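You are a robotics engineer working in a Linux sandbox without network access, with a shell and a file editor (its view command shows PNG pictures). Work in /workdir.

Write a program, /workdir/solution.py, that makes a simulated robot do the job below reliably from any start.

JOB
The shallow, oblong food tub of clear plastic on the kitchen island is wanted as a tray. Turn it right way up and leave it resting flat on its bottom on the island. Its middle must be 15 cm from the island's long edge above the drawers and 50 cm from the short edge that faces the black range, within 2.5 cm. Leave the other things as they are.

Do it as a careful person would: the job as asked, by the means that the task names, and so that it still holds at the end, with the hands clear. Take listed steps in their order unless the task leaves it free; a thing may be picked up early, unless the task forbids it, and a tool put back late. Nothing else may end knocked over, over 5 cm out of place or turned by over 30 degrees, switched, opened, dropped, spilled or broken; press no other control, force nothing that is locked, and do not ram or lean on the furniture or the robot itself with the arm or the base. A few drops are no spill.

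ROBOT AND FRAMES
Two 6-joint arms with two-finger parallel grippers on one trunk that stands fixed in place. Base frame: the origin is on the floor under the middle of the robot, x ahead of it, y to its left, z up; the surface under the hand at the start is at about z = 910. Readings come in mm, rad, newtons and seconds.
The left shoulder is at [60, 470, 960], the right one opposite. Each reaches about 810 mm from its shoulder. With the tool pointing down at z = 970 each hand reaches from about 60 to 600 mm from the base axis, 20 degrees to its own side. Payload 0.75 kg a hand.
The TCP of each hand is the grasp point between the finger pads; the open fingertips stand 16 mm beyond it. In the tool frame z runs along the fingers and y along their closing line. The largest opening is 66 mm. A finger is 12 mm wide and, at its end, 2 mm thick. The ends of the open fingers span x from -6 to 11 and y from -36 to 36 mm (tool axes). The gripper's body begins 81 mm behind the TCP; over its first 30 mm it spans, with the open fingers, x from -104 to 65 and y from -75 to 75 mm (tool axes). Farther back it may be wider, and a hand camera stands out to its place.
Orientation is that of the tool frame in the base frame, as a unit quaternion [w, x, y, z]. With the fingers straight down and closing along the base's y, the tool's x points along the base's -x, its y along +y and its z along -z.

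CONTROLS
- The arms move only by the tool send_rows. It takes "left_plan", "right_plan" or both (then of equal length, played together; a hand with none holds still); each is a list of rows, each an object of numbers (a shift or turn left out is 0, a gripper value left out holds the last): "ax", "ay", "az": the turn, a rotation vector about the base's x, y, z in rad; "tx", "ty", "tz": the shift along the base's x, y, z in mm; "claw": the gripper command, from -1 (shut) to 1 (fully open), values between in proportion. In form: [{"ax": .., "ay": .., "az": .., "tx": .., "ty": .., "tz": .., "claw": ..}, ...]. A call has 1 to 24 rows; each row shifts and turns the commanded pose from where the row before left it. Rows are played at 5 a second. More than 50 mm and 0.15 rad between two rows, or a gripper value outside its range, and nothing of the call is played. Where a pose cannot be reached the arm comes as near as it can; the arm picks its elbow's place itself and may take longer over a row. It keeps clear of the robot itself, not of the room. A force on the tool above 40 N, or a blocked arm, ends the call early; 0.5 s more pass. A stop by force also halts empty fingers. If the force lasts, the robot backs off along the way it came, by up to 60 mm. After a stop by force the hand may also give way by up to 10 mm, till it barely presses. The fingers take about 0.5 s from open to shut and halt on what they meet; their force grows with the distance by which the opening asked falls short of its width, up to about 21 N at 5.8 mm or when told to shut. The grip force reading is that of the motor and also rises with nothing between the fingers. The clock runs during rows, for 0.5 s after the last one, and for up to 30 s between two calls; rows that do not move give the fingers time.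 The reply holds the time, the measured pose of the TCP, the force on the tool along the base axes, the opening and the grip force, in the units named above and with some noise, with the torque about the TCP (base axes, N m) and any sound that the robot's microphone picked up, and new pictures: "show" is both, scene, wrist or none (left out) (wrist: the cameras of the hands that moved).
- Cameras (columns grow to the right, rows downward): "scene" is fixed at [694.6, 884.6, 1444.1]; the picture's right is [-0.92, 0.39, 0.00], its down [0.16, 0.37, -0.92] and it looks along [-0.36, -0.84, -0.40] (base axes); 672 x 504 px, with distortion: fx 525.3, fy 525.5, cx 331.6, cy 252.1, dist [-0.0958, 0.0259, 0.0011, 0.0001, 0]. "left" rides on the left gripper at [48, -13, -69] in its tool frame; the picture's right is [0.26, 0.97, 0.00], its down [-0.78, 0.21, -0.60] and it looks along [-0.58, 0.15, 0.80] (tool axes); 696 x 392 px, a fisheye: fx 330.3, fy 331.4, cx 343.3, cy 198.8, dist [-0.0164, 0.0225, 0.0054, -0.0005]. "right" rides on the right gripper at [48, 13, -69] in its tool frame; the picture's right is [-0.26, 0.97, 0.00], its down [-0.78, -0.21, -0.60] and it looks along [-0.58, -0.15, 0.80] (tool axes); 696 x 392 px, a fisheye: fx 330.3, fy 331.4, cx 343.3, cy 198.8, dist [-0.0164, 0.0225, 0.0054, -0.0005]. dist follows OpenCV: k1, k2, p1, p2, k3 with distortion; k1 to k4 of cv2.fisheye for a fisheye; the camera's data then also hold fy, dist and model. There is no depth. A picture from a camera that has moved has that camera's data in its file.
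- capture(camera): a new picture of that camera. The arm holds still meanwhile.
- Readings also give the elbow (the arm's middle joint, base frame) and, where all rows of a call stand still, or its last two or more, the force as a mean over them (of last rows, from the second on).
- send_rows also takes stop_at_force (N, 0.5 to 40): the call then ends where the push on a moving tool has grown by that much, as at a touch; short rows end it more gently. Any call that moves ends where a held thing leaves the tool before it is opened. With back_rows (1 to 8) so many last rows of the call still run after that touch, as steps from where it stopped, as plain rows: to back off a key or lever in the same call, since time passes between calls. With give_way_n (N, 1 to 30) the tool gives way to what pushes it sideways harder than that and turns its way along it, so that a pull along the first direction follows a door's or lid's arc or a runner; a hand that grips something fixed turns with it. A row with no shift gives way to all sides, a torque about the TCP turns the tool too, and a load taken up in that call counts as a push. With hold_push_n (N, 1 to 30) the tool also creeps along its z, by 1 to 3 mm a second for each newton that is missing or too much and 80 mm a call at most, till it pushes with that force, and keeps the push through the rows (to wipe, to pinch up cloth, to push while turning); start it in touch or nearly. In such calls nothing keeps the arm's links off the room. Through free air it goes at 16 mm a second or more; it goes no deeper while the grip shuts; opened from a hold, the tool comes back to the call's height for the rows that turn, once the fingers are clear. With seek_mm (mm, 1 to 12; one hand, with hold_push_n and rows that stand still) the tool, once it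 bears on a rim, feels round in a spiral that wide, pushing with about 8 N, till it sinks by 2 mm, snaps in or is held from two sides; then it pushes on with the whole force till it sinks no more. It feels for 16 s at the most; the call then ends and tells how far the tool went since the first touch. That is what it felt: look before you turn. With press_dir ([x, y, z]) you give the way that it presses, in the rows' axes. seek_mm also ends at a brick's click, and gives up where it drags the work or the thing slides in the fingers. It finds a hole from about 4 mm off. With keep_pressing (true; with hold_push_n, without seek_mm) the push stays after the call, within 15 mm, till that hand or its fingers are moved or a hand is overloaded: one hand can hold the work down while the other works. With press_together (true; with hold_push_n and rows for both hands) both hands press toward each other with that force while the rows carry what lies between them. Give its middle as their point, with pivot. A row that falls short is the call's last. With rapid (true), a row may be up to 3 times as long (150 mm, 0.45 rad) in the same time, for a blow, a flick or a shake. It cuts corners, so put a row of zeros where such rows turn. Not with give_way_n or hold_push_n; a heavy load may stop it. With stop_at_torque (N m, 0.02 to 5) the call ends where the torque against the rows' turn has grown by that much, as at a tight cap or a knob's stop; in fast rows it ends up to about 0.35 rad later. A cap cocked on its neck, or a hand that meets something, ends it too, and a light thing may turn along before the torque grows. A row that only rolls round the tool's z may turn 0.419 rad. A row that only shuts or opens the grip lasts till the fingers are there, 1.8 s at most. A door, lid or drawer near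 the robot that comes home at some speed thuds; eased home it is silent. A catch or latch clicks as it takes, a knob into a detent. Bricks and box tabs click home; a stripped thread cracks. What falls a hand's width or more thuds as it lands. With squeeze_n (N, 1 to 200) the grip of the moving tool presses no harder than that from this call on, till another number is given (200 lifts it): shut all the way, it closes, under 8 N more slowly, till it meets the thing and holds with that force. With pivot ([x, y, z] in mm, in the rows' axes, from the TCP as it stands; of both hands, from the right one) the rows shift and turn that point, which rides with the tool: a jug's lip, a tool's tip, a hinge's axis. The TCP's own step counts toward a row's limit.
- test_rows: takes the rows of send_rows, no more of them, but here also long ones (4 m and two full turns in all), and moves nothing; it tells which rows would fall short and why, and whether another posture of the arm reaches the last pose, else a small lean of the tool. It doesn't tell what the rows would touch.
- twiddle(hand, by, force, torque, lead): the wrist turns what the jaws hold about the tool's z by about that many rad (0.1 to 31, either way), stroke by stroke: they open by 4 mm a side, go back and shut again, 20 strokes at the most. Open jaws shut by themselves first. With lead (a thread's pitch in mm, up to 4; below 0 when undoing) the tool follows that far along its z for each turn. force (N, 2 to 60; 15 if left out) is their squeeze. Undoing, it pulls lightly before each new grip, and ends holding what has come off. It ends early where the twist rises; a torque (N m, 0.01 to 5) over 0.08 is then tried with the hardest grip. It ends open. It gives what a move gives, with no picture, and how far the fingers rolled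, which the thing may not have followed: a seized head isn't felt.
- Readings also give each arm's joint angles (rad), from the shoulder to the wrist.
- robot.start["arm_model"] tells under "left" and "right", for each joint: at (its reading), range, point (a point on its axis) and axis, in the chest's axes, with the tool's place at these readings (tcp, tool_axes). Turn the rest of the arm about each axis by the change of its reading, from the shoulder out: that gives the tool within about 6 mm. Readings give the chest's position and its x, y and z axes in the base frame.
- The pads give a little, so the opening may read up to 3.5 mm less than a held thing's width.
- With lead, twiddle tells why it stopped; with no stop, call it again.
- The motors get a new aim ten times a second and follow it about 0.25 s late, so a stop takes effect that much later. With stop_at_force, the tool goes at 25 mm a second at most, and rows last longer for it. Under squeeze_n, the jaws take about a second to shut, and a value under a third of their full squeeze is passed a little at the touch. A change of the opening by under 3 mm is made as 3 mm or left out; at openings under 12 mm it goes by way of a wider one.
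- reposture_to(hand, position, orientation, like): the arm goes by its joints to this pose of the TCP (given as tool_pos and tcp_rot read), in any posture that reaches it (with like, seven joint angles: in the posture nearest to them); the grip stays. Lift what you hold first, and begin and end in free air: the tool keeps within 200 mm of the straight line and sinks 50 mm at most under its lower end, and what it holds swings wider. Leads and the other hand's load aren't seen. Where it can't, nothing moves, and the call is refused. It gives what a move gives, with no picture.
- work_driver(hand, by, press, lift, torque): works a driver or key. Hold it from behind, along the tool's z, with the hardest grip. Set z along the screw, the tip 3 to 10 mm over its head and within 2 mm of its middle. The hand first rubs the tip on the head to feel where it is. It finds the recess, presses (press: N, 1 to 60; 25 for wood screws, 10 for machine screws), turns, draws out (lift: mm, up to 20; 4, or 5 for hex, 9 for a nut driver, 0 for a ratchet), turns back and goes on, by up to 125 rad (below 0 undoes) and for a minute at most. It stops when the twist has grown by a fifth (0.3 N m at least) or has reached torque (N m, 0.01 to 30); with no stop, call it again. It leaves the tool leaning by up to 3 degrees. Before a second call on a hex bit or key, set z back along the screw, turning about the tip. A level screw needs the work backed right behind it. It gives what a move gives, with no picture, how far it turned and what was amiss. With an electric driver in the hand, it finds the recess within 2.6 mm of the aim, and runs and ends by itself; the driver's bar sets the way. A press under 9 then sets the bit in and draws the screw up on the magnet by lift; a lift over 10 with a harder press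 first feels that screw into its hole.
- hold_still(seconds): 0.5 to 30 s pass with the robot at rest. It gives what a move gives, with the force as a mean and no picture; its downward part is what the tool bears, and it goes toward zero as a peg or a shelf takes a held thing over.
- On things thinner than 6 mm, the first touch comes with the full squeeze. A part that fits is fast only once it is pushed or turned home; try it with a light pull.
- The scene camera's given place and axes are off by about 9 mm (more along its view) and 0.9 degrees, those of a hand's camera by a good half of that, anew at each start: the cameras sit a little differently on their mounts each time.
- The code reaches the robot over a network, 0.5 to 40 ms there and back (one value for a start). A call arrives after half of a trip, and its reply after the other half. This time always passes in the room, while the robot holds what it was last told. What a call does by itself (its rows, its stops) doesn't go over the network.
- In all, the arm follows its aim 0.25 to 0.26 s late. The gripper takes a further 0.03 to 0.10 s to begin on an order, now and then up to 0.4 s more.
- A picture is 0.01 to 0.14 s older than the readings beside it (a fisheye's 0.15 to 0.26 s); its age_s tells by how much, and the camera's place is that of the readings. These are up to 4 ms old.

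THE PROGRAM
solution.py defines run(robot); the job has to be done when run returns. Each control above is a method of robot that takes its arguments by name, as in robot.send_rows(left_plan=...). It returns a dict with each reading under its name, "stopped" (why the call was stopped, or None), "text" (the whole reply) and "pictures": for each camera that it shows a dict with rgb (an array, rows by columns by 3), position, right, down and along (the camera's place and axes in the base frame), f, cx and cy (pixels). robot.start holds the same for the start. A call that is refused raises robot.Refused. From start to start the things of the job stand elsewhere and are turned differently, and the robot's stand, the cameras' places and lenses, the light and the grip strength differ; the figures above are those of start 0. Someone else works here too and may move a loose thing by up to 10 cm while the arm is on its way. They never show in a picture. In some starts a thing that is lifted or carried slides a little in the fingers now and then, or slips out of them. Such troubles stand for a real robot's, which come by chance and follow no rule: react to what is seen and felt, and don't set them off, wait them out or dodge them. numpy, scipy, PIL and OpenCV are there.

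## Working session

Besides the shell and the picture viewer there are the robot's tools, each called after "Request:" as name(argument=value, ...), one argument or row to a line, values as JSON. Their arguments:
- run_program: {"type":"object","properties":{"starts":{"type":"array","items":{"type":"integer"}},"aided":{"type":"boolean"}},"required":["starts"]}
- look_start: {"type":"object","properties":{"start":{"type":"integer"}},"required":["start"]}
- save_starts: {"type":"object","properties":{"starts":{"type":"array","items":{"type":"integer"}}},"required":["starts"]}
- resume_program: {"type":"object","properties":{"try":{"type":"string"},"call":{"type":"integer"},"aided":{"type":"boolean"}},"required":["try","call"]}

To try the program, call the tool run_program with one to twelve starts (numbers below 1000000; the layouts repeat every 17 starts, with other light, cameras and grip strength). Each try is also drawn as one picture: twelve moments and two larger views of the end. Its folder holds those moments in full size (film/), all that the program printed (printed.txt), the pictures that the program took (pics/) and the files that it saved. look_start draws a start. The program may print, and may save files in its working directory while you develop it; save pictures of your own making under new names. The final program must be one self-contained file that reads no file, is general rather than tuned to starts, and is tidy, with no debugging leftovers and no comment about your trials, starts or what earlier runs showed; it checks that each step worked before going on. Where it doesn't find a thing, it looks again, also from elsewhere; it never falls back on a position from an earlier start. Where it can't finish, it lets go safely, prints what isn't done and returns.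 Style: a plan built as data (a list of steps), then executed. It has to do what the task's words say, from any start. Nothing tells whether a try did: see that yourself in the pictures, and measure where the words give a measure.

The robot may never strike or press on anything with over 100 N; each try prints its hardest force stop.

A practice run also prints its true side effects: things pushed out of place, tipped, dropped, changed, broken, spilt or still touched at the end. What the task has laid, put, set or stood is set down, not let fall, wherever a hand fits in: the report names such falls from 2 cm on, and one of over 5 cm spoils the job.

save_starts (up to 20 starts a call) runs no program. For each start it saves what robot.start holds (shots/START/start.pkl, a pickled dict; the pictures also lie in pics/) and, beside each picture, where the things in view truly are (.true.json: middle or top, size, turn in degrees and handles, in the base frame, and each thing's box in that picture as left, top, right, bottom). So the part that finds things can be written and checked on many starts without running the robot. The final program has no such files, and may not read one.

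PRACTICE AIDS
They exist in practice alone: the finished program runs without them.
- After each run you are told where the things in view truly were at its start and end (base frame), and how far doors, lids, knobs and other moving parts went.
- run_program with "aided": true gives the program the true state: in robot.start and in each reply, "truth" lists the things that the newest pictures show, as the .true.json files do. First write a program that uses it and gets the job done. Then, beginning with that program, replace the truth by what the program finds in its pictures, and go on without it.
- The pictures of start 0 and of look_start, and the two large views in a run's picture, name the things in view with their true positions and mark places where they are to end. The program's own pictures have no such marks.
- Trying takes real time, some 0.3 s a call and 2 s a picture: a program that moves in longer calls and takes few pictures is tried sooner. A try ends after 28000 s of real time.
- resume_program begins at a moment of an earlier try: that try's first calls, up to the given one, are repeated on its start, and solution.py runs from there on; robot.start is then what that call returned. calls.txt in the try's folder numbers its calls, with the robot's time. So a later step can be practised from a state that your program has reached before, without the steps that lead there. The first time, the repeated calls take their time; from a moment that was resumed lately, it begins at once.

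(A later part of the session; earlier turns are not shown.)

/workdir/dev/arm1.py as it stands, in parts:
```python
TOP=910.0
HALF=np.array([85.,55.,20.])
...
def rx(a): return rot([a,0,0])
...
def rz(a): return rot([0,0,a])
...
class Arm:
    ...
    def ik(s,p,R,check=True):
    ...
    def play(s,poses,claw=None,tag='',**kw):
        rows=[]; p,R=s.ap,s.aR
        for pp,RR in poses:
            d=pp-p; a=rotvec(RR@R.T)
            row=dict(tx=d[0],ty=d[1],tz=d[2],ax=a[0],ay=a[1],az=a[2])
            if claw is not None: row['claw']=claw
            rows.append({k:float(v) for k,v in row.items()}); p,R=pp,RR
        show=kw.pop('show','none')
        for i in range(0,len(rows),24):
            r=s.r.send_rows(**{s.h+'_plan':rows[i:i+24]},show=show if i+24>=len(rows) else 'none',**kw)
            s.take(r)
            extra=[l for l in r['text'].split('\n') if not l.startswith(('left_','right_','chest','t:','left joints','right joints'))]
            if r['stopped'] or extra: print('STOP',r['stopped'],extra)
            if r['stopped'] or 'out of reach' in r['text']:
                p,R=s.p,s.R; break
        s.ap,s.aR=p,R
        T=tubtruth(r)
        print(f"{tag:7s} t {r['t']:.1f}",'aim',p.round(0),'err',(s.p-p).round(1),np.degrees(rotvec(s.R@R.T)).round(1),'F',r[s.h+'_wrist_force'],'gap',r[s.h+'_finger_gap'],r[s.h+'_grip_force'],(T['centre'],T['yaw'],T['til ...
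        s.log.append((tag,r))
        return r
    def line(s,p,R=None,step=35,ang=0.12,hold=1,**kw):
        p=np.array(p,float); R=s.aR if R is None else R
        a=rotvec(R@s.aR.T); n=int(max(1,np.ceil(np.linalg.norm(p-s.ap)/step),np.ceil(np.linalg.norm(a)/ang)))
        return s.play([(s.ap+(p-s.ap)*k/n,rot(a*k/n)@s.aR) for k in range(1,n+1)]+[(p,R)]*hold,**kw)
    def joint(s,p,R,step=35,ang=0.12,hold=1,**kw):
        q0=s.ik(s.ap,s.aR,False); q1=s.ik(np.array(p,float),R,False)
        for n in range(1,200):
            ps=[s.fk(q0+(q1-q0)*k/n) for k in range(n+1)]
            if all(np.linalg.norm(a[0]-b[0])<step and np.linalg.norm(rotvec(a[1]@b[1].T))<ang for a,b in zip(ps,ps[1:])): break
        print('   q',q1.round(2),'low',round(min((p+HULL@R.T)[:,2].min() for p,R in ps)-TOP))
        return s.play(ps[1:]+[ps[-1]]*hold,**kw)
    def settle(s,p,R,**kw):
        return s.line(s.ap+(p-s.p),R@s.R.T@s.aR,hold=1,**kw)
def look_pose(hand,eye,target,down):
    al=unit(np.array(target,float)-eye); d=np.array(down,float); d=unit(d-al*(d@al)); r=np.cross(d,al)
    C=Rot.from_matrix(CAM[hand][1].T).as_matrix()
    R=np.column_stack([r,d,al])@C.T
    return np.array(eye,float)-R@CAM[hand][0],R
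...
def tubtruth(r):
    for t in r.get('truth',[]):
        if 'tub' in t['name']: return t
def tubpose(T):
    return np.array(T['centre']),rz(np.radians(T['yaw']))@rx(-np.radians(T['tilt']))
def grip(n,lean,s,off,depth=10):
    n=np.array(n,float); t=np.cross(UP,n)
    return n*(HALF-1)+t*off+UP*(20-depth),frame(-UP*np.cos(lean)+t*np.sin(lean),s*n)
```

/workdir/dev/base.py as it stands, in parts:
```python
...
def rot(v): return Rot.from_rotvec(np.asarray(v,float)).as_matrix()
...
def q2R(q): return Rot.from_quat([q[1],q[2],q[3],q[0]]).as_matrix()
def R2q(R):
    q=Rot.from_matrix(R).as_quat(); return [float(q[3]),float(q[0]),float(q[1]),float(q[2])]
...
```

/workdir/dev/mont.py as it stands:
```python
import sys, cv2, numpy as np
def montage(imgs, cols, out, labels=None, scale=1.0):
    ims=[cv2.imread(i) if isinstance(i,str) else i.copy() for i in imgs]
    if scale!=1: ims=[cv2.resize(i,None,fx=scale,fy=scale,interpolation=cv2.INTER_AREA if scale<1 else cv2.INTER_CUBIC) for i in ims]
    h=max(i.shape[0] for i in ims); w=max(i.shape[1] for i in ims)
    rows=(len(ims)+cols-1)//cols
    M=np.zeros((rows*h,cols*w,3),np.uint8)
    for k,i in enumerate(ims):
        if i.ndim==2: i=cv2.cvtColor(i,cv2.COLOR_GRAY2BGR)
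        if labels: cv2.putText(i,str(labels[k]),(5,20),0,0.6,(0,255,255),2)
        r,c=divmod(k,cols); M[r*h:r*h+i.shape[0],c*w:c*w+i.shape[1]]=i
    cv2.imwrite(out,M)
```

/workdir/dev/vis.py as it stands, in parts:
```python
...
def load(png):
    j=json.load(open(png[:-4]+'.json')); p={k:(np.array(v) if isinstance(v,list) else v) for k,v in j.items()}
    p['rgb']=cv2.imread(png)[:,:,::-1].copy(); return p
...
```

```bash
cd /workdir/dev && head -24 ../runs/004_start7/printed.txt | cut -c1-200; cat > showlog.py <<'E'
import sys,pickle
from mont import *
def pics(run,cam='left'):
    return [(t,r['pictures'][cam],r) for t,r in pickle.load(open(f'../runs/{run}/log.pkl','rb')) if cam in r.get('pictures',{})]
if __name__=='__main__':
    P=pics(sys.argv[1],sys.argv[2]); idx=[int(a) for a in sys.argv[3:]] or range(len(P))
    montage([np.ascontiguousarray(P[i][1]['rgb'][:,:,::-1]) for i in idx],3,'m.png',[f'{i} {P[i][0]}' for i in idx],scale=0.85)
E
python3 showlog.py 004_start7 left 0 1 2 3 4 5 6 7 14
```

```text
   q [-0.42  1.29  0.77 -0.37  2.14 -0.33] low 231
v1      t 2.4 aim [ 336.  281. 1215.] err [ 0.3 -0.1 -0.6] [0.  0.  0.3] F [-15.4, 7.3, -18.3] gap 66.0 0.1 ([617.0, 250.0, 965.0], 89.0, 90, 910.0)
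   q [-0.42  0.98  0.49 -0.18  2.16 -0.25] low 228
v2      t 4.1 aim [ 426.  273. 1159.] err [-0.7  0.4 -2.1] [0.2 0.2 0.2] F [-21.7, 10.8, -17.6] gap 66.0 0.1 ([617.0, 250.0, 965.0], 89.0, 90, 910.0)
grip [ 607.  250. 1019.] [ 0.87  0.48 -0.  ] [-0.48  0.87  0.  ] [-0.7   0.74  1.24  1.75  1.26 -0.54]
   q [-0.89  0.98  1.45  1.65  1.42 -0.47] low 94
v3      t 9.2 aim [ 510.  226. 1079.] err [-0.2  0.8 -0.9] [ 0.1  0.7 -0.2] F [2.7, -3.2, 4.8] gap 66.0 0.0 ([617.0, 250.0, 965.0], 89.0, 90, 910.0)
v4      t 10.5 aim [ 529.  231. 1019.] err [-2.2 -0.8 -0.1] [ 0.1  0.5 -0.4] F [0.4, -3.5, 4.8] gap 66.0 0.0 ([617.0, 250.0, 965.0], 89.0, 90, 910.0)
v5      t 11.8 aim [ 563.  239. 1019.] err [-4.2  0.5 -6.2] [ 0.4  1.1 -0.4] F [-13.4, 12.4, 1.5] gap 66.0 0.1 ([617.0, 250.0, 965.0], 89.0, 90, 910.0)
settle  t 12.8 aim [ 568.  239. 1025.] err [-3.7 -0.3 -6.3] [ 0.6  1.3 -0.8] F [-12.6, 11.6, 2.8] gap 66.0 0.0 ([617.0, 250.0, 965.0], 89.0, 90, 910.0)
in      t 14.7 aim [ 611.  250. 1025.] err [-3.4  0.4 -7.1] [ 0.4  1.1 -0.6] F [-14.4, 11.5, 1.7] gap 66.0 0.1 ([617.0, 250.0, 965.0], 89.0, 90, 910.0)
   miss [ 0.8 -0.1 -0.9]
shut    t 16.6 aim [ 611.  250. 1025.] err [-2.9  0.2 -7.7] [ 0.7  1.3 -0.6] F [-14.2, 11.4, 1.4] gap 1.8 33.5 ([619.0, 252.0, 971.0], 89.0, 91, 912.0)
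lift    t 18.6 aim [ 558.  251. 1052.] err [  2.8  -2.  -20.1] [ 1.8  2.1 -0.7] F [14.5, -11.2, -5.1] gap 1.8 32.6 ([571.0, 251.0, 986.0], 89.0, 90, 926.0)
place (np.float64(1.2257915276044435), np.float64(4.886921905584122))
   q [-0.91  1.01  1.21 -0.3   0.92 -2.53] low 0
STOP stopped in row 11 (left hand): the arm was blocked; the commanded pose is now the measured one ['stops so far: 1', 'stopped in row 11 (left hand): the arm was blocked; the commanded pose is now t
turn    t 21.2 aim [ 530.  234. 1024.] err [0. 0. 0.] [0. 0. 0.] F [5.4, -4.3, 4.9] gap 13.2 32.3 ([518.0, 237.0, 972.0], 120.0, 67, 910.0)
STOP None ['stops so far: 1']
STOP stopped in row 11 (left hand): the force on the tool passed its limit at 40 N (the readings are from after the stop); the commanded pose is now the measured one ['stops so far: 2, the hardest at 
down    t 29.1 aim [ 395.   50. 1020.] err [0. 0. 0.] [0. 0. 0.] F [7.7, -21.3, 5.5] gap 14.0 33.1 ([386.0, 63.0, 968.0], 121.0, 77, 910.0)
STOP None ['left hand out of reach, approached as far as the arm can: row 7 (row 7: the arm is stretched; short by 4.0 mm and 0.122 rad)', 'stops so far: 2, the hardest at 40 N']
settle  t 31.0 aim [ 384.   43. 1011.] err [0. 0. 0.] [0. 0. 0.] F [-3.4, 8.7, 4.2] gap 2.0 33.6 ([388.0, -2.0, 973.0], -160.0, 27, 910.0)
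STOP None ['stops so far: 2, the hardest at 40 N']Traceback (most recent call last):
  File "/workdir/dev/showlog.py", line 7, in <module>
    montage([np.ascontiguousarray(P[i][1]['rgb'][:,:,::-1]) for i in idx],3,'m.png',[f'{i} {P[i][0]}' for i in idx],scale=0.85)
                                  ~^^^
IndexError: list index out of range
```

View /workdir/dev/m.png

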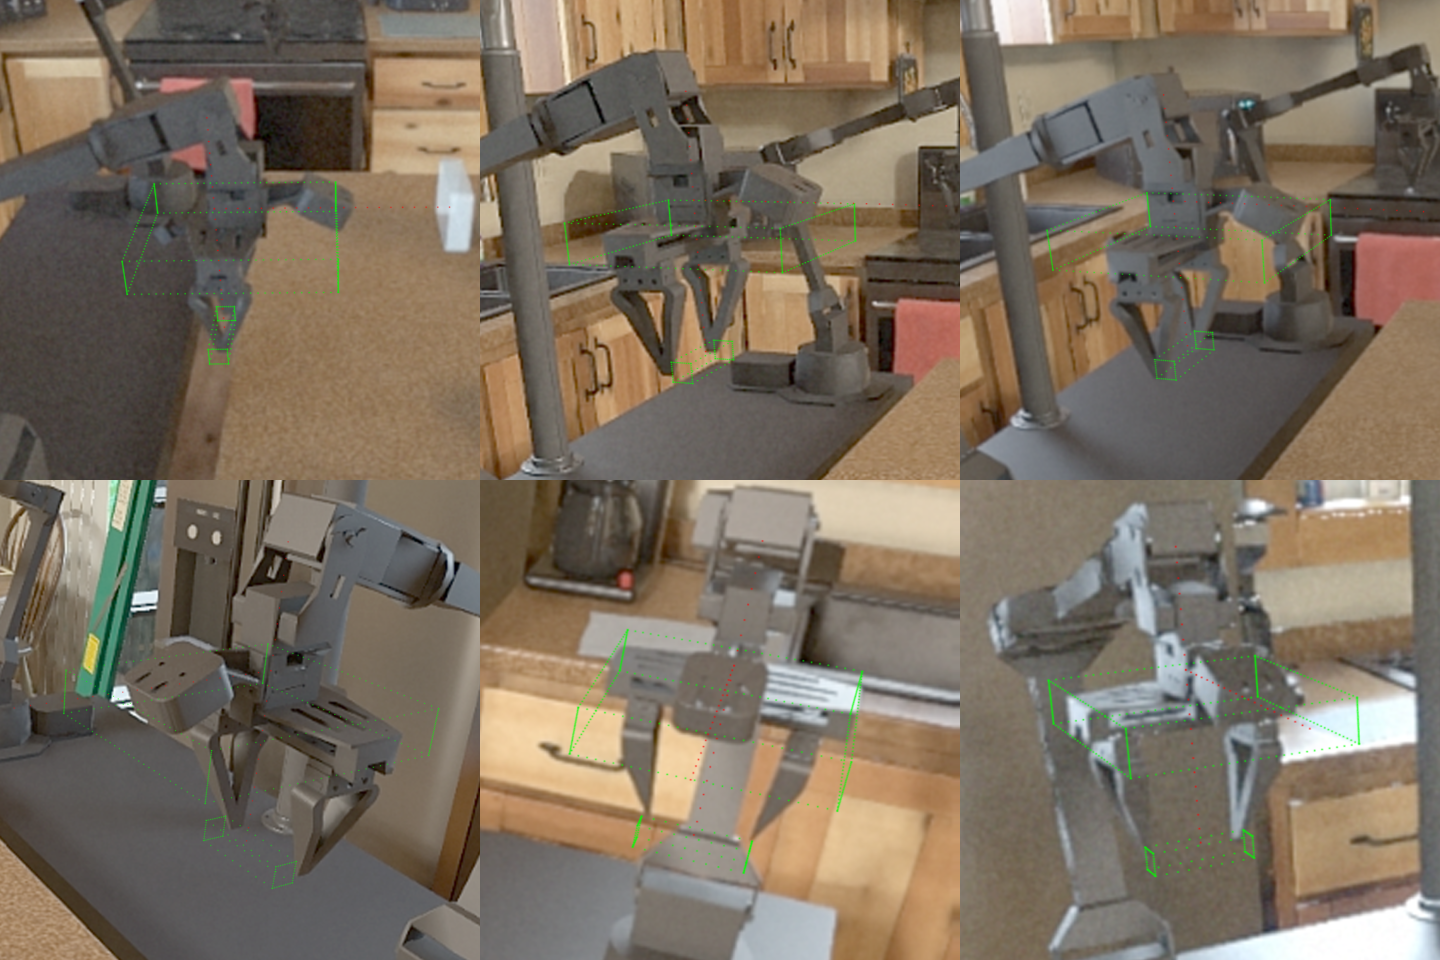

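```bash
cd /workdir/dev && python3 showlog.py 004_start7 left 0 1 2 3 4 5 6 7 -1
```

```text
(no output)
```

View /workdir/dev/m.png

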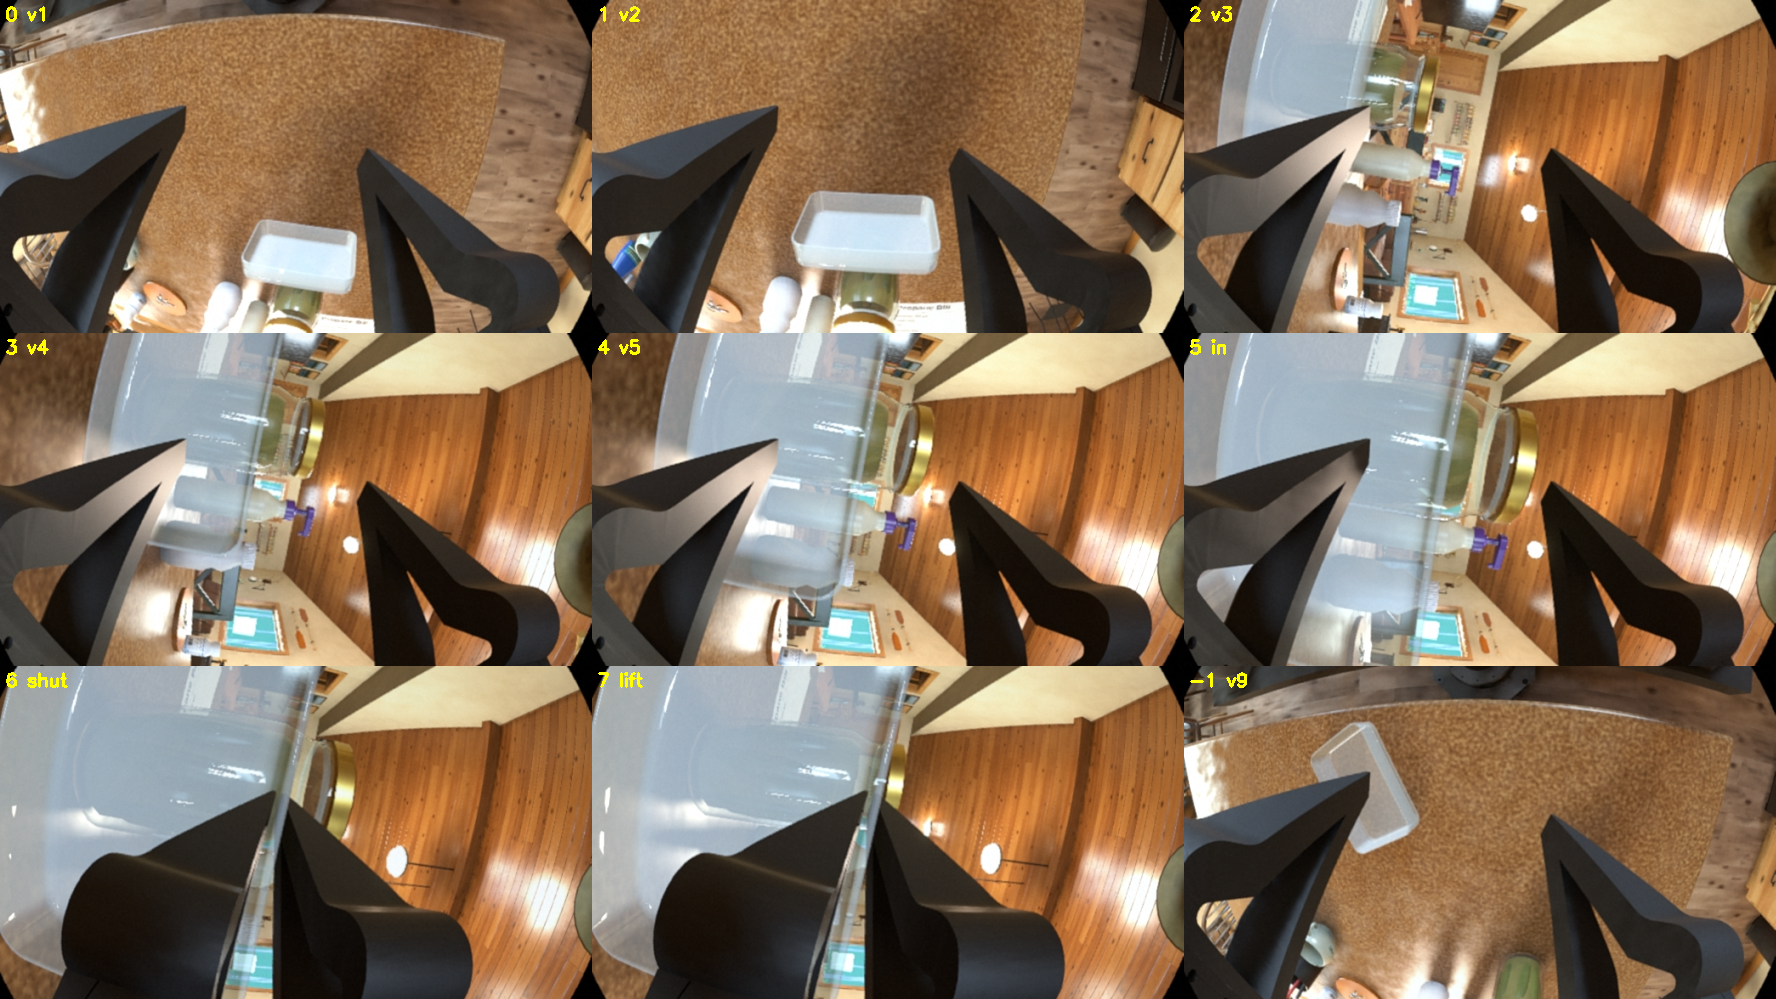

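```bash
cd /workdir/dev && cat > e3.py <<'E'
CORN=np.array([[x,y,z] for x in(-1,1) for y in(-1,1) for z in(-1,1)])*HALF
def carry(a,c,Rt,gp,gR,goal,yaw,n=26,clear=40):
    y0=np.arctan2(Rt[1,0],Rt[0,0]); dy=(yaw-y0+np.pi)%(2*np.pi)-np.pi
    out=[]
    for k in np.linspace(0,1,n+1)[1:]:
        R=rz(y0+dy*k)@rx(-np.pi/2*(1-min(1,k*1.3)))
        p=c+(goal-c)*k; p[2]=TOP+clear-(CORN@R.T)[:,2].min()
        out.append((p+R@gp,R@gR))
    return out
def run(robot):
    log=[('start',robot.start)]; a=Arm(robot,'left',log)
    c,Rt=tubpose(tubtruth(robot.start)); goal=np.array([c[0]-207,c[1]-230,910])
    V1=look_pose('left',np.array([315,290,1265.]),[495,200,910],[1,0,0])
    V2=look_pose('left',np.array([320,130,1215.]),[470,30,910],[1,0.1,0])
    try:
        a.joint(*V2,tag='v2',show='wrist',hold=2)
        r=a.joint(*V1,tag='v1',show='wrist',hold=2)
        c,Rt=tubpose(tubtruth(r))
        gp,gR=grip([1,0,0],np.radians(45),-1,-5)
        g,R=c+Rt@gp,Rt@gR; z=R[:,2]
        print('grip',g.round(),z.round(2),R[:,0].round(2),a.ik(g,R,False).round(2))
        r=a.joint(g+Rt[:,2]*100-Rt[:,0]*70+[0,0,150],R,tag='v3',show='wrist',hold=2)
        c,Rt=tubpose(tubtruth(r)); g,R=c+Rt@gp,Rt@gR
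        r=a.line(g+Rt[:,2]*65+[0,0,70],R,tag='v4',show='wrist',hold=2)
        c,Rt=tubpose(tubtruth(r)); g,R=c+Rt@gp,Rt@gR
        pre=g+Rt[:,2]*42+[0,0,12]
        a.line(pre,R,tag='pre',hold=1)
        r=a.settle(pre,R,tag='v5',show='wrist')
        r=a.line(a.ap+g-pre,step=10,tag='in',show='wrist',hold=2)
        print('   miss',(a.p-g).round(1))
        r=a.line(a.ap,claw=-1,tag='shut',show='both',hold=4)
        best=None
        for yaw in np.radians(np.arange(0,360,10)):
            q=a.ik(goal+[0,0,60]+rz(yaw)@gp,rz(yaw)@gR)
            if q is not None and (best is None or q[2]>best[0]): best=(q[2],yaw)
        print('place',best)
        off=Rt[:,2]*50
        a.line(g+off+[0,0,40],R,step=12,tag='lift',hold=0)
        path=carry(a,c+off,Rt,gp,gR,goal,best[1])
        qs=np.array([a.ik(*x,False) for x in path]); print(qs.min(0).round(2),qs.max(0).round(2),np.abs(np.diff(qs,axis=0)).max(0).round(2))
        r=a.play(path[:12],tag='turn1',show='both')
        if r['stopped']: return
        r=a.play(path[12:],tag='turn2',show='both')
        if r['stopped']: return
        tp,tR=goal+[0,0,20]+rz(best[1])@gp,rz(best[1])@gR
        a.line(tp+[0,0,22],step=8,tag='down',hold=1)
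        a.settle(tp+[0,0,18],tR,tag='settle')
        a.line(a.ap+[0,0,-20],step=4,tag='down',show='both',hold=2)
        print('   miss',(a.p-tp).round(1))
        a.line(a.ap,claw=-0.2,tag='open',show='wrist',hold=3)
        a.line(a.ap-tR[:,2]*20+[0,0,70],step=15,tag='up',show='wrist',hold=2)
        a.line(a.ap-tR[:,2]*40+[0,0,80],claw=1,tag='up',show='wrist',hold=2)
        a.joint(*V2,tag='v9',show='both',hold=2)
    finally:
        save(log)
E
sed -i "s/if not l.startswith(('left_','right_','chest','t:','left joints','right joints'))/if not l.startswith(('left_','right_','chest','t:','left joints','right joints','stops so'))/" arm1.py
cat > fake.py <<'E'
import sys,json,pickle
exec(open('../solution.py').read())
class Fake:
    def __init__(s,i):
        s.start=pickle.load(open(f'../shots/{i}/start.pkl','rb')); s.start['truth']=json.load(open(f'../shots/{i}/pics/000_scene.true.json'))['things']
        s.p=np.array(s.start['left_tool_pos']); s.R=q2R(s.start['left_tcp_rot'])
    def send_rows(s,left_plan,**k):
        for r in left_plan:
            d=np.array([r['tx'],r['ty'],r['tz']]); w=np.array([r['ax'],r['ay'],r['az']])
            if np.linalg.norm(d)>50 or np.linalg.norm(w)>.15: print('TOO LONG',d,w)
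            s.p=s.p+d; s.R=rot(w)@s.R
        o=dict(s.start); o['left_tool_pos']=s.p; o['left_tcp_rot']=R2q(s.R); return o
def save(*a): pass
run(Fake(int(sys.argv[1])))
E
cat base.py arm1.py e3.py > ../solution.py; python3 fake.py 0 | grep -v " err " ; python3 fake.py 13 | grep -v " err "
```

```text
   q [-0.72  1.01  0.65 -0.43  1.81 -0.64] low 202
   q [-0.43  1.27  0.83 -0.34  2.06 -0.3 ] low 202
grip [608. 284. 970.] [ 0.71 -0.01 -0.71] [ 0.71 -0.01  0.71] [-0.42  1.    1.36  0.57  0.54  2.34]
   q [-0.69  1.25  1.21  0.54  1.02  2.32] low 181
   miss [-0.  0.  0.]
place (np.float64(1.3601524359617316), np.float64(3.3161255787892263))
[-0.99  0.88  0.84 -0.84  0.56  0.77] [-0.51  1.17  1.43  0.53  1.63  2.29] [0.05 0.04 0.08 0.11 0.14 0.17]
   miss [ 0.  0. -2.]
   q [-0.72  1.01  0.65 -0.43  1.81 -0.64] low 190
   q [-0.72  1.01  0.66 -0.43  1.81 -0.64] low 202
   q [-0.43  1.27  0.83 -0.34  2.06 -0.3 ] low 202
grip [658. 234. 970.] [ 0.71 -0.01 -0.71] [ 0.71 -0.01  0.71] [-0.47  0.77  0.98  0.5   0.7   2.41]
   q [-0.7   0.98  0.82  0.52  1.13  2.38] low 183
   miss [-0.  0.  0.]
place (np.float64(0.9651075382063913), np.float64(3.3161255787892263))
[-0.96  0.4   0.   -0.78  0.71  0.69] [-0.55  0.93  1.07  0.5   2.    2.33] [0.04 0.14 0.3  0.09 0.19 0.15]
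   miss [ 0.  0. -2.]
   q [-0.72  1.01  0.66 -0.43  1.81 -0.64] low 188
```

```bash
cd /workdir/dev && python3 - <<'E'
s=open('e3.py').read()
s=s.replace("p=c+(goal-c)*k; p[2]","w=gp-200*gR[:,2]; p=(c+Rt@w)*(1-k)+(goal+rz(yaw)@w)*k-R@w; p[2]")
open('e3.py','w').write(s)
E
cat base.py arm1.py e3.py > ../solution.py; python3 fake.py 0 | grep -A1 place ; python3 fake.py 13 | grep -A1 place
```

```text
place (np.float64(1.3601524359617316), np.float64(3.3161255787892263))
lift    t 0.0 aim [ 558.  285. 1010.] err [0. 0. 0.] [0. 0. 0.] F [0.0, 0.1, -0.1] gap 66.0 0.0 ([617.0, 200.0, 965.0], 89.0, 90, 910.0)
place (np.float64(0.9651075382063913), np.float64(3.3161255787892263))
lift    t 0.0 aim [ 608.  235. 1010.] err [0. 0. 0.] [ 0. -0. -0.] F [-0.4, 0.7, 0.7] gap 65.9 0.0 ([667.0, 150.0, 965.0], 89.0, 90, 910.0)
```

Request:
run_program(
  starts=[0,7,13],
  aided=true,
)

```text
start 0: the program ran to its end; ended at 42 s after 19 calls; force stops 0; side effects: none; picture: runs/005_start0/film.png
truly, at the start (base frame, mm): clear food tub middle [617.0, 200.0, 965.0], turned 89.0 degrees; island far edge top [395.0, -140.0, 910.0], turned 90.0 degrees; sugar bowl middle [656.0, -300.0, 944.0], turned 165.0 degrees
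truly, at the end (base frame, mm): clear food tub middle [411.0, -20.0, 930.0], turned -169.0 degrees; island far edge top [395.0, -140.0, 910.0], turned 90.0 degrees; canning jar middle [700.0, 200.0, 990.0], turned 90.0 degrees; island right cabinet drawer middle [562.0, 175.0, 749.0], slid to 0.0 (shut 0.0, open 490.0); sugar bowl middle [656.0, -300.0, 944.0], turned 165.0 degrees
truly, parts that move: island right cabinet drawer slides from 0 (shut) to 490 (open) mm: 0 at the start, 0 to 0 on the way, 0 at the end; shampoo pump bottle pump slides from 0 (shut) to 13 (open) mm: -0 at the start, -0 to -0 on the way, -0 at the end
  285. 1040.] err [-1.7 -0.3 -4. ] [0.4 1.8 0. ] F [4.8, -3.8, 3.8] gap 66.0 0.1 ([617.0, 200.0, 965.0], 89.0, 90, 910.0)
pre     t 16.0 aim [566. 285. 982.] err [-1.9 -0.8  0.8] [ 0.1  1.3 -0.2] F [0.9, -1.9, 6.0] gap 66.0 0.0 ([617.0, 200.0, 965.0], 89.0, 90, 910.0)
v5      t 16.9 aim [568. 286. 981.] err [-1.1 -1.3  0.4] [ 0.   1.3 -0.1] F [1.3, -2.1, 5.2] gap 66.0 0.1 ([617.0, 200.0, 965.0], 89.0, 90, 910.0)
in      t 18.8 aim [610. 285. 969.] err [-5.1  0.5 -6.7] [ 0.3  1.7 -0.1] F [-14.2, 6.5, -1.5] gap 66.0 0.2 ([617.0, 200.0, 965.0], 89.0, 90, 910.0)
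   miss [-3.3  1.3 -7.5]
shut    t 20.7 aim [610. 285. 969.] err [-3.4  1.6 -6.7] [0.8 1.7 0.2] F [-12.1, 6.9, 0.2] gap 2.0 20.9 ([621.0, 208.0, 966.0], 91.0, 90, 910.0)
place (np.float64(1.3601524359617316), np.float64(3.3161255787892263))
lift    t 22.4 aim [ 558.  285. 1010.] err [  2.2   0.6 -17.2] [0.9 2.5 0.4] F [14.1, -6.6, -1.8] gap 2.0 21.1 ([575.0, 206.0, 995.0], 91.0, 88, 939.0)
[-0.99  1.02  1.33 -0.84  0.56  0.77] [-0.49  1.23  1.47  0.52  1.46  2.31] [0.02 0.03 0.02 0.11 0.12 0.13]
turn1   t 25.4 aim [ 342.  178. 1010.] err [ 0.8  3.5 -6.3] [ 1.1  1.6 -0.4] F [1.5, 0.0, 0.3] gap 2.0 20.7 ([409.0, 132.0, 993.0], 136.0, 36, 941.0)
turn2   t 28.7 aim [326. -40. 980.] err [-1.5  4.1 -5.9] [ 0.5  0.8 -0.3] F [-7.6, 13.3, -0.3] gap 2.0 20.8 ([408.0, -14.0, 955.0], -169.0, 3, 929.0)
down    t 30.0 aim [326. -40. 962.] err [-0.   2.2 -0.5] [-0.   0.3 -0.2] F [1.6, -1.2, 5.9] gap 2.0 21.2 ([409.0, -16.0, 943.0], -169.0, 3, 917.0)
settle  t 30.9 aim [326. -42. 958.] err [ 0.3  2.6 -4.1] [ 0.1  0.7 -0.2] F [-2.1, 5.4, 2.7] gap 2.0 20.9 ([410.0, -17.0, 936.0], -169.0, 3, 910.0)
down    t 32.9 aim [326. -42. 938.] err [ 1.  -0.4  6.6] [-0.8 -0.3 -0.5] F [1.4, 0.0, 10.4] gap 2.4 20.8 ([411.0, -20.0, 930.0], -169.0, 0, 910.0)
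   miss [ 1.  -2.5  5.1]
open    t 35.2 aim [326. -42. 938.] err [ 0.5 -0.5  6.7] [-0.9 -0.2 -0.6] F [-3.2, 0.8, -0.5] gap 26.4 0.0 ([411.0, -20.0, 930.0], -169.0, 0, 910.0)
up      t 37.4 aim [ 324.  -28. 1023.] err [ -2.1  -0.3 -26.2] [ 1.6  1.4 -0.4] F [-0.8, -1.0, -8.9] gap 26.4 0.1 ([411.0, -20.0, 930.0], -169.0, 0, 910.0)
up      t 39.1 aim [ 319.   -0. 1131.] err [  1.6  -5.3 -23.5] [ 1.7  1.6 -0.5] F [-0.3, -0.6, -7.8] gap 66.0 0.0 ([411.0, -20.0, 930.0], -169.0, 0, 910.0)
   q [-0.72  1.01  0.65 -0.43  1.81 -0.64] low 190
v9      t 42.4 aim [ 355.  106. 1141.] err [ 0.7 -1.1 -3. ] [ 0.7 -0.2 -0.1] F [-11.5, 9.2, -7.1] gap 66.0 0.1 ([411.0, -20.0, 930.0], -169.0, 0, 910.0)

start 7: the program ran to its end; ended at 42 s after 19 calls; force stops 0; side effects: none; picture: runs/005_start7/film.png
truly, at the start (base frame, mm): clear food tub middle [617.0, 250.0, 965.0], turned 89.0 degrees; island far edge top [395.0, -90.0, 910.0], turned 90.0 degrees
truly, at the end (base frame, mm): clear food tub middle [403.0, 18.0, 930.0], turned -173.0 degrees; island far edge top [395.0, -90.0, 910.0], turned 90.0 degrees; canning jar middle [700.0, 250.0, 990.0], turned 90.0 degrees
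truly, parts that move: shampoo pump bottle pump slides from 0 (shut) to 13 (open) mm: -0 at the start, -0 to -0 on the way, -0 at the end
[ 543.  335. 1040.] err [-1.2 -0.9  1.4] [0.2 0.9 0.2] F [2.8, -3.0, 6.5] gap 66.0 0.1 ([617.0, 250.0, 965.0], 89.0, 90, 910.0)
pre     t 15.9 aim [566. 335. 982.] err [-2.1 -1.6  0.8] [ 0.2  0.9 -0. ] F [3.5, -2.2, 7.3] gap 66.0 0.0 ([617.0, 250.0, 965.0], 89.0, 90, 910.0)
v5      t 16.8 aim [569. 336. 981.] err [-1.5 -2.   0.5] [ 0.3  1.3 -0.1] F [2.1, -2.9, 6.6] gap 66.0 0.0 ([617.0, 250.0, 965.0], 89.0, 90, 910.0)
in      t 18.8 aim [611. 336. 969.] err [-4.3 -0.1 -6. ] [ 0.3  1.9 -0.1] F [-14.9, 4.2, -1.3] gap 66.0 0.0 ([617.0, 250.0, 965.0], 89.0, 90, 910.0)
   miss [-2.3  1.5 -6.8]
shut    t 20.7 aim [611. 336. 969.] err [-3.6  0.1 -5. ] [-0.3  1.8  0.3] F [-13.1, 3.9, 0.2] gap 2.0 33.0 ([616.0, 245.0, 965.0], 88.0, 90, 910.0)
place (np.float64(1.5508924461110127), np.float64(3.3161255787892263))
lift    t 22.4 aim [ 558.  335. 1010.] err [  2.5   0.8 -16.2] [ 0.8  2.3 -0. ] F [15.5, -5.9, -1.5] gap 1.8 33.0 ([569.0, 246.0, 990.0], 87.0, 89, 930.0)
[-0.92  1.15  1.46 -0.88  0.54  0.95] [-0.38  1.32  1.62  0.45  1.44  2.44] [0.02 0.03 0.02 0.12 0.13 0.12]
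turn1   t 25.3 aim [ 342.  228. 1010.] err [ 2.9  1.4 -5.8] [ 0.5  1.4 -0.4] F [8.0, -6.3, 2.2] gap 1.8 33.2 ([409.0, 175.0, 989.0], 133.0, 38, 936.0)
turn2   t 28.7 aim [326.  10. 980.] err [-2.9  4.6 -6.2] [ 0.4  0.8 -0.1] F [-7.8, 13.7, -1.2] gap 1.8 32.4 ([402.0, 23.0, 960.0], -173.0, 3, 935.0)
down    t 30.0 aim [326.  10. 962.] err [-0.1  1.3  0. ] [-0.3  0.1 -0. ] F [3.2, -2.8, 5.8] gap 1.8 33.3 ([404.0, 19.0, 949.0], -173.0, 2, 924.0)
settle  t 30.9 aim [327.   9. 958.] err [0.1 1.2 0.1] [-0.5  0.1 -0. ] F [3.0, -2.7, 6.9] gap 1.8 32.5 ([404.0, 17.0, 945.0], -172.0, 2, 920.0)
down    t 32.8 aim [327.   9. 938.] err [ 1.1 -1.3  8.4] [-1.6 -0.4  0.2] F [2.4, -0.9, 12.1] gap 1.8 33.1 ([405.0, 15.0, 933.0], -172.0, 2, 910.0)
   miss [ 1.2 -2.5  6.4]
open    t 34.3 aim [327.   9. 938.] err [0.5 0.6 1.3] [-0.4 -0.   0.1] F [1.1, -0.5, 3.9] gap 25.8 0.0 ([406.0, 15.0, 930.0], -172.0, 0, 910.0)
up      t 36.5 aim [ 324.   23. 1022.] err [ -1.9   0.4 -23.6] [ 1.7  1.5 -0.1] F [-1.5, -0.2, -9.3] gap 25.8 0.0 ([403.0, 18.0, 930.0], -173.0, 0, 910.0)
up      t 38.2 aim [ 319.   51. 1130.] err [  1.9  -4.  -20.7] [ 1.7  1.6 -0.4] F [-2.3, 0.3, -9.2] gap 66.0 0.2 ([403.0, 18.0, 930.0], -173.0, 0, 910.0)
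   q [-0.72  1.01  0.66 -0.43  1.81 -0.64] low 194
v9      t 41.5 aim [ 355.  106. 1141.] err [-1.  -0.2 -3.3] [ 0.6 -0.   0.2] F [-18.6, 15.5, -16.1] gap 66.0 0.1 ([403.0, 18.0, 930.0], -173.0, 0, 910.0)

start 13: the program ran to its end; ended at 43 s after 19 calls; force stops 0; side effects: none; picture: runs/005_start13/film.png
truly, at the start (base frame, mm): clear food tub middle [667.0, 150.0, 965.0], turned 89.0 degrees; island far edge top [445.0, -190.0, 910.0], turned 90.0 degrees
truly, at the end (base frame, mm): clear food tub middle [458.0, -78.0, 930.0], turned -171.0 degrees; island far edge top [445.0, -190.0, 910.0], turned 90.0 degrees; canning jar middle [750.0, 150.0, 990.0], turned 90.0 degrees; island right cabinet drawer middle [612.0, 125.0, 749.0], slid to 0.0 (shut 0.0, open 490.0)
truly, parts that move: island right cabinet drawer slides from 0 (shut) to 490 (open) mm: 0 at the start, 0 to 0 on the way, 0 at the end; shampoo pump bottle pump slides from 0 (shut) to 13 (open) mm: -0 at the start, -0 to -0 on the way, -0 at the end
] err [  1.4  -1.9 -22.9] [ 1.3  2.9 -0.1] F [18.7, -13.2, 2.2] gap 65.9 0.0 ([667.0, 150.0, 965.0], 89.0, 90, 910.0)
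pre     t 16.0 aim [616. 235. 982.] err [-1.3 -1.5 -1.1] [ 0.2  1.2 -0.3] F [3.1, -2.5, 6.9] gap 65.9 0.1 ([667.0, 150.0, 965.0], 89.0, 90, 910.0)
v5      t 16.9 aim [618. 236. 983.] err [-1.  -0.9 -4.2] [ 0.2  1.6 -0. ] F [-0.3, -2.2, 4.5] gap 65.9 0.0 ([667.0, 150.0, 965.0], 89.0, 90, 910.0)
in      t 18.9 aim [660. 236. 971.] err [-3.7 -0.7 -7.6] [ 0.4  1.8 -0.2] F [-16.8, 8.2, -2.5] gap 65.9 0.0 ([667.0, 150.0, 965.0], 89.0, 90, 910.0)
   miss [-2.5  0.8 -6.5]
shut    t 20.8 aim [660. 236. 971.] err [-3.3 -0.5 -7.2] [ 0.4  1.8 -0.2] F [-14.8, 7.3, 0.3] gap 1.9 32.7 ([668.0, 150.0, 965.0], 89.0, 90, 910.0)
place (np.float64(0.9651075382063913), np.float64(3.3161255787892263))
lift    t 22.6 aim [ 608.  235. 1010.] err [  2.5   0.8 -25.4] [1.3 2.9 0. ] F [19.1, -10.7, -0.5] gap 1.9 32.9 ([623.0, 151.0, 981.0], 89.0, 88, 921.0)
[-0.96  0.78  0.96 -0.77  0.71  0.69] [-0.54  0.98  1.13  0.5   1.58  2.33] [0.02 0.02 0.03 0.08 0.12 0.11]
turn1   t 25.5 aim [ 392.  128. 1010.] err [ 1.4  3.8 -8.3] [ 0.9  1.6 -0. ] F [-1.0, 1.7, -0.6] gap 1.9 32.2 ([461.0, 84.0, 984.0], 136.0, 35, 931.0)
turn2   t 28.8 aim [376. -90. 980.] err [-1.3  4.7 -9.9] [ 0.5  0.8 -0.2] F [-12.0, 18.7, -2.2] gap 1.9 33.3 ([455.0, -71.0, 946.0], -171.0, 3, 922.0)
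down    t 30.3 aim [376. -90. 962.] err [ 0.7  2.3 -3. ] [-0.1  0.2  0.2] F [0.4, 1.4, 2.8] gap 1.9 32.6 ([457.0, -74.0, 935.0], -171.0, 4, 911.0)
settle  t 31.2 aim [376. -92. 961.] err [ 1.3  4.7 -4.1] [0.1 0.3 0.4] F [-9.3, 16.7, 1.3] gap 1.9 32.6 ([457.0, -74.0, 934.0], -171.0, 4, 910.0)
down    t 33.1 aim [376. -92. 941.] err [ 2.3  0.  11.7] [-1.2 -0.5  0.4] F [3.0, -1.3, 13.1] gap 1.9 33.2 ([458.0, -78.0, 930.0], -171.0, 0, 910.0)
   miss [ 1.6 -2.2 12.7]
open    t 35.5 aim [376. -92. 941.] err [ 2.5  0.1 12. ] [-1.2 -0.5  0.3] F [-4.8, 5.6, -2.3] gap 25.9 0.0 ([458.0, -78.0, 930.0], -171.0, 0, 910.0)
up      t 37.6 aim [ 373.  -78. 1025.] err [ -2.    0.2 -33.7] [ 2.   1.8 -0.4] F [-1.9, 2.5, -9.2] gap 25.9 0.0 ([458.0, -78.0, 930.0], -171.0, 0, 910.0)
up      t 39.4 aim [ 368.  -50. 1133.] err [  2.5  -4.3 -29.7] [ 2.1  1.6 -0.2] F [-2.2, 2.0, -10.2] gap 65.9 0.0 ([458.0, -78.0, 930.0], -171.0, 0, 910.0)
   q [-0.72  1.01  0.66 -0.43  1.81 -0.64] low 189
v9      t 42.7 aim [ 355.  106. 1141.] err [  3.7  -4.5 -19.7] [1.9 1.5 0.1] F [-4.0, 2.5, -11.2] gap 65.9 0.0 ([458.0, -78.0, 930.0], -171.0, 0, 910.0)
```

```bash
cd /workdir/dev && python3 showlog.py 005_start13 left 1 2 3 4 5 7 11 12 -1; (echo "import sys"; cat base.py arm1.py e3.py; echo "
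_run=run
def run(robot):
    import contextlib
    with open('out.txt','w') as f, contextlib.redirect_stdout(f): _run(robot)
") > ../solution.py
```

```text
(no output)
```

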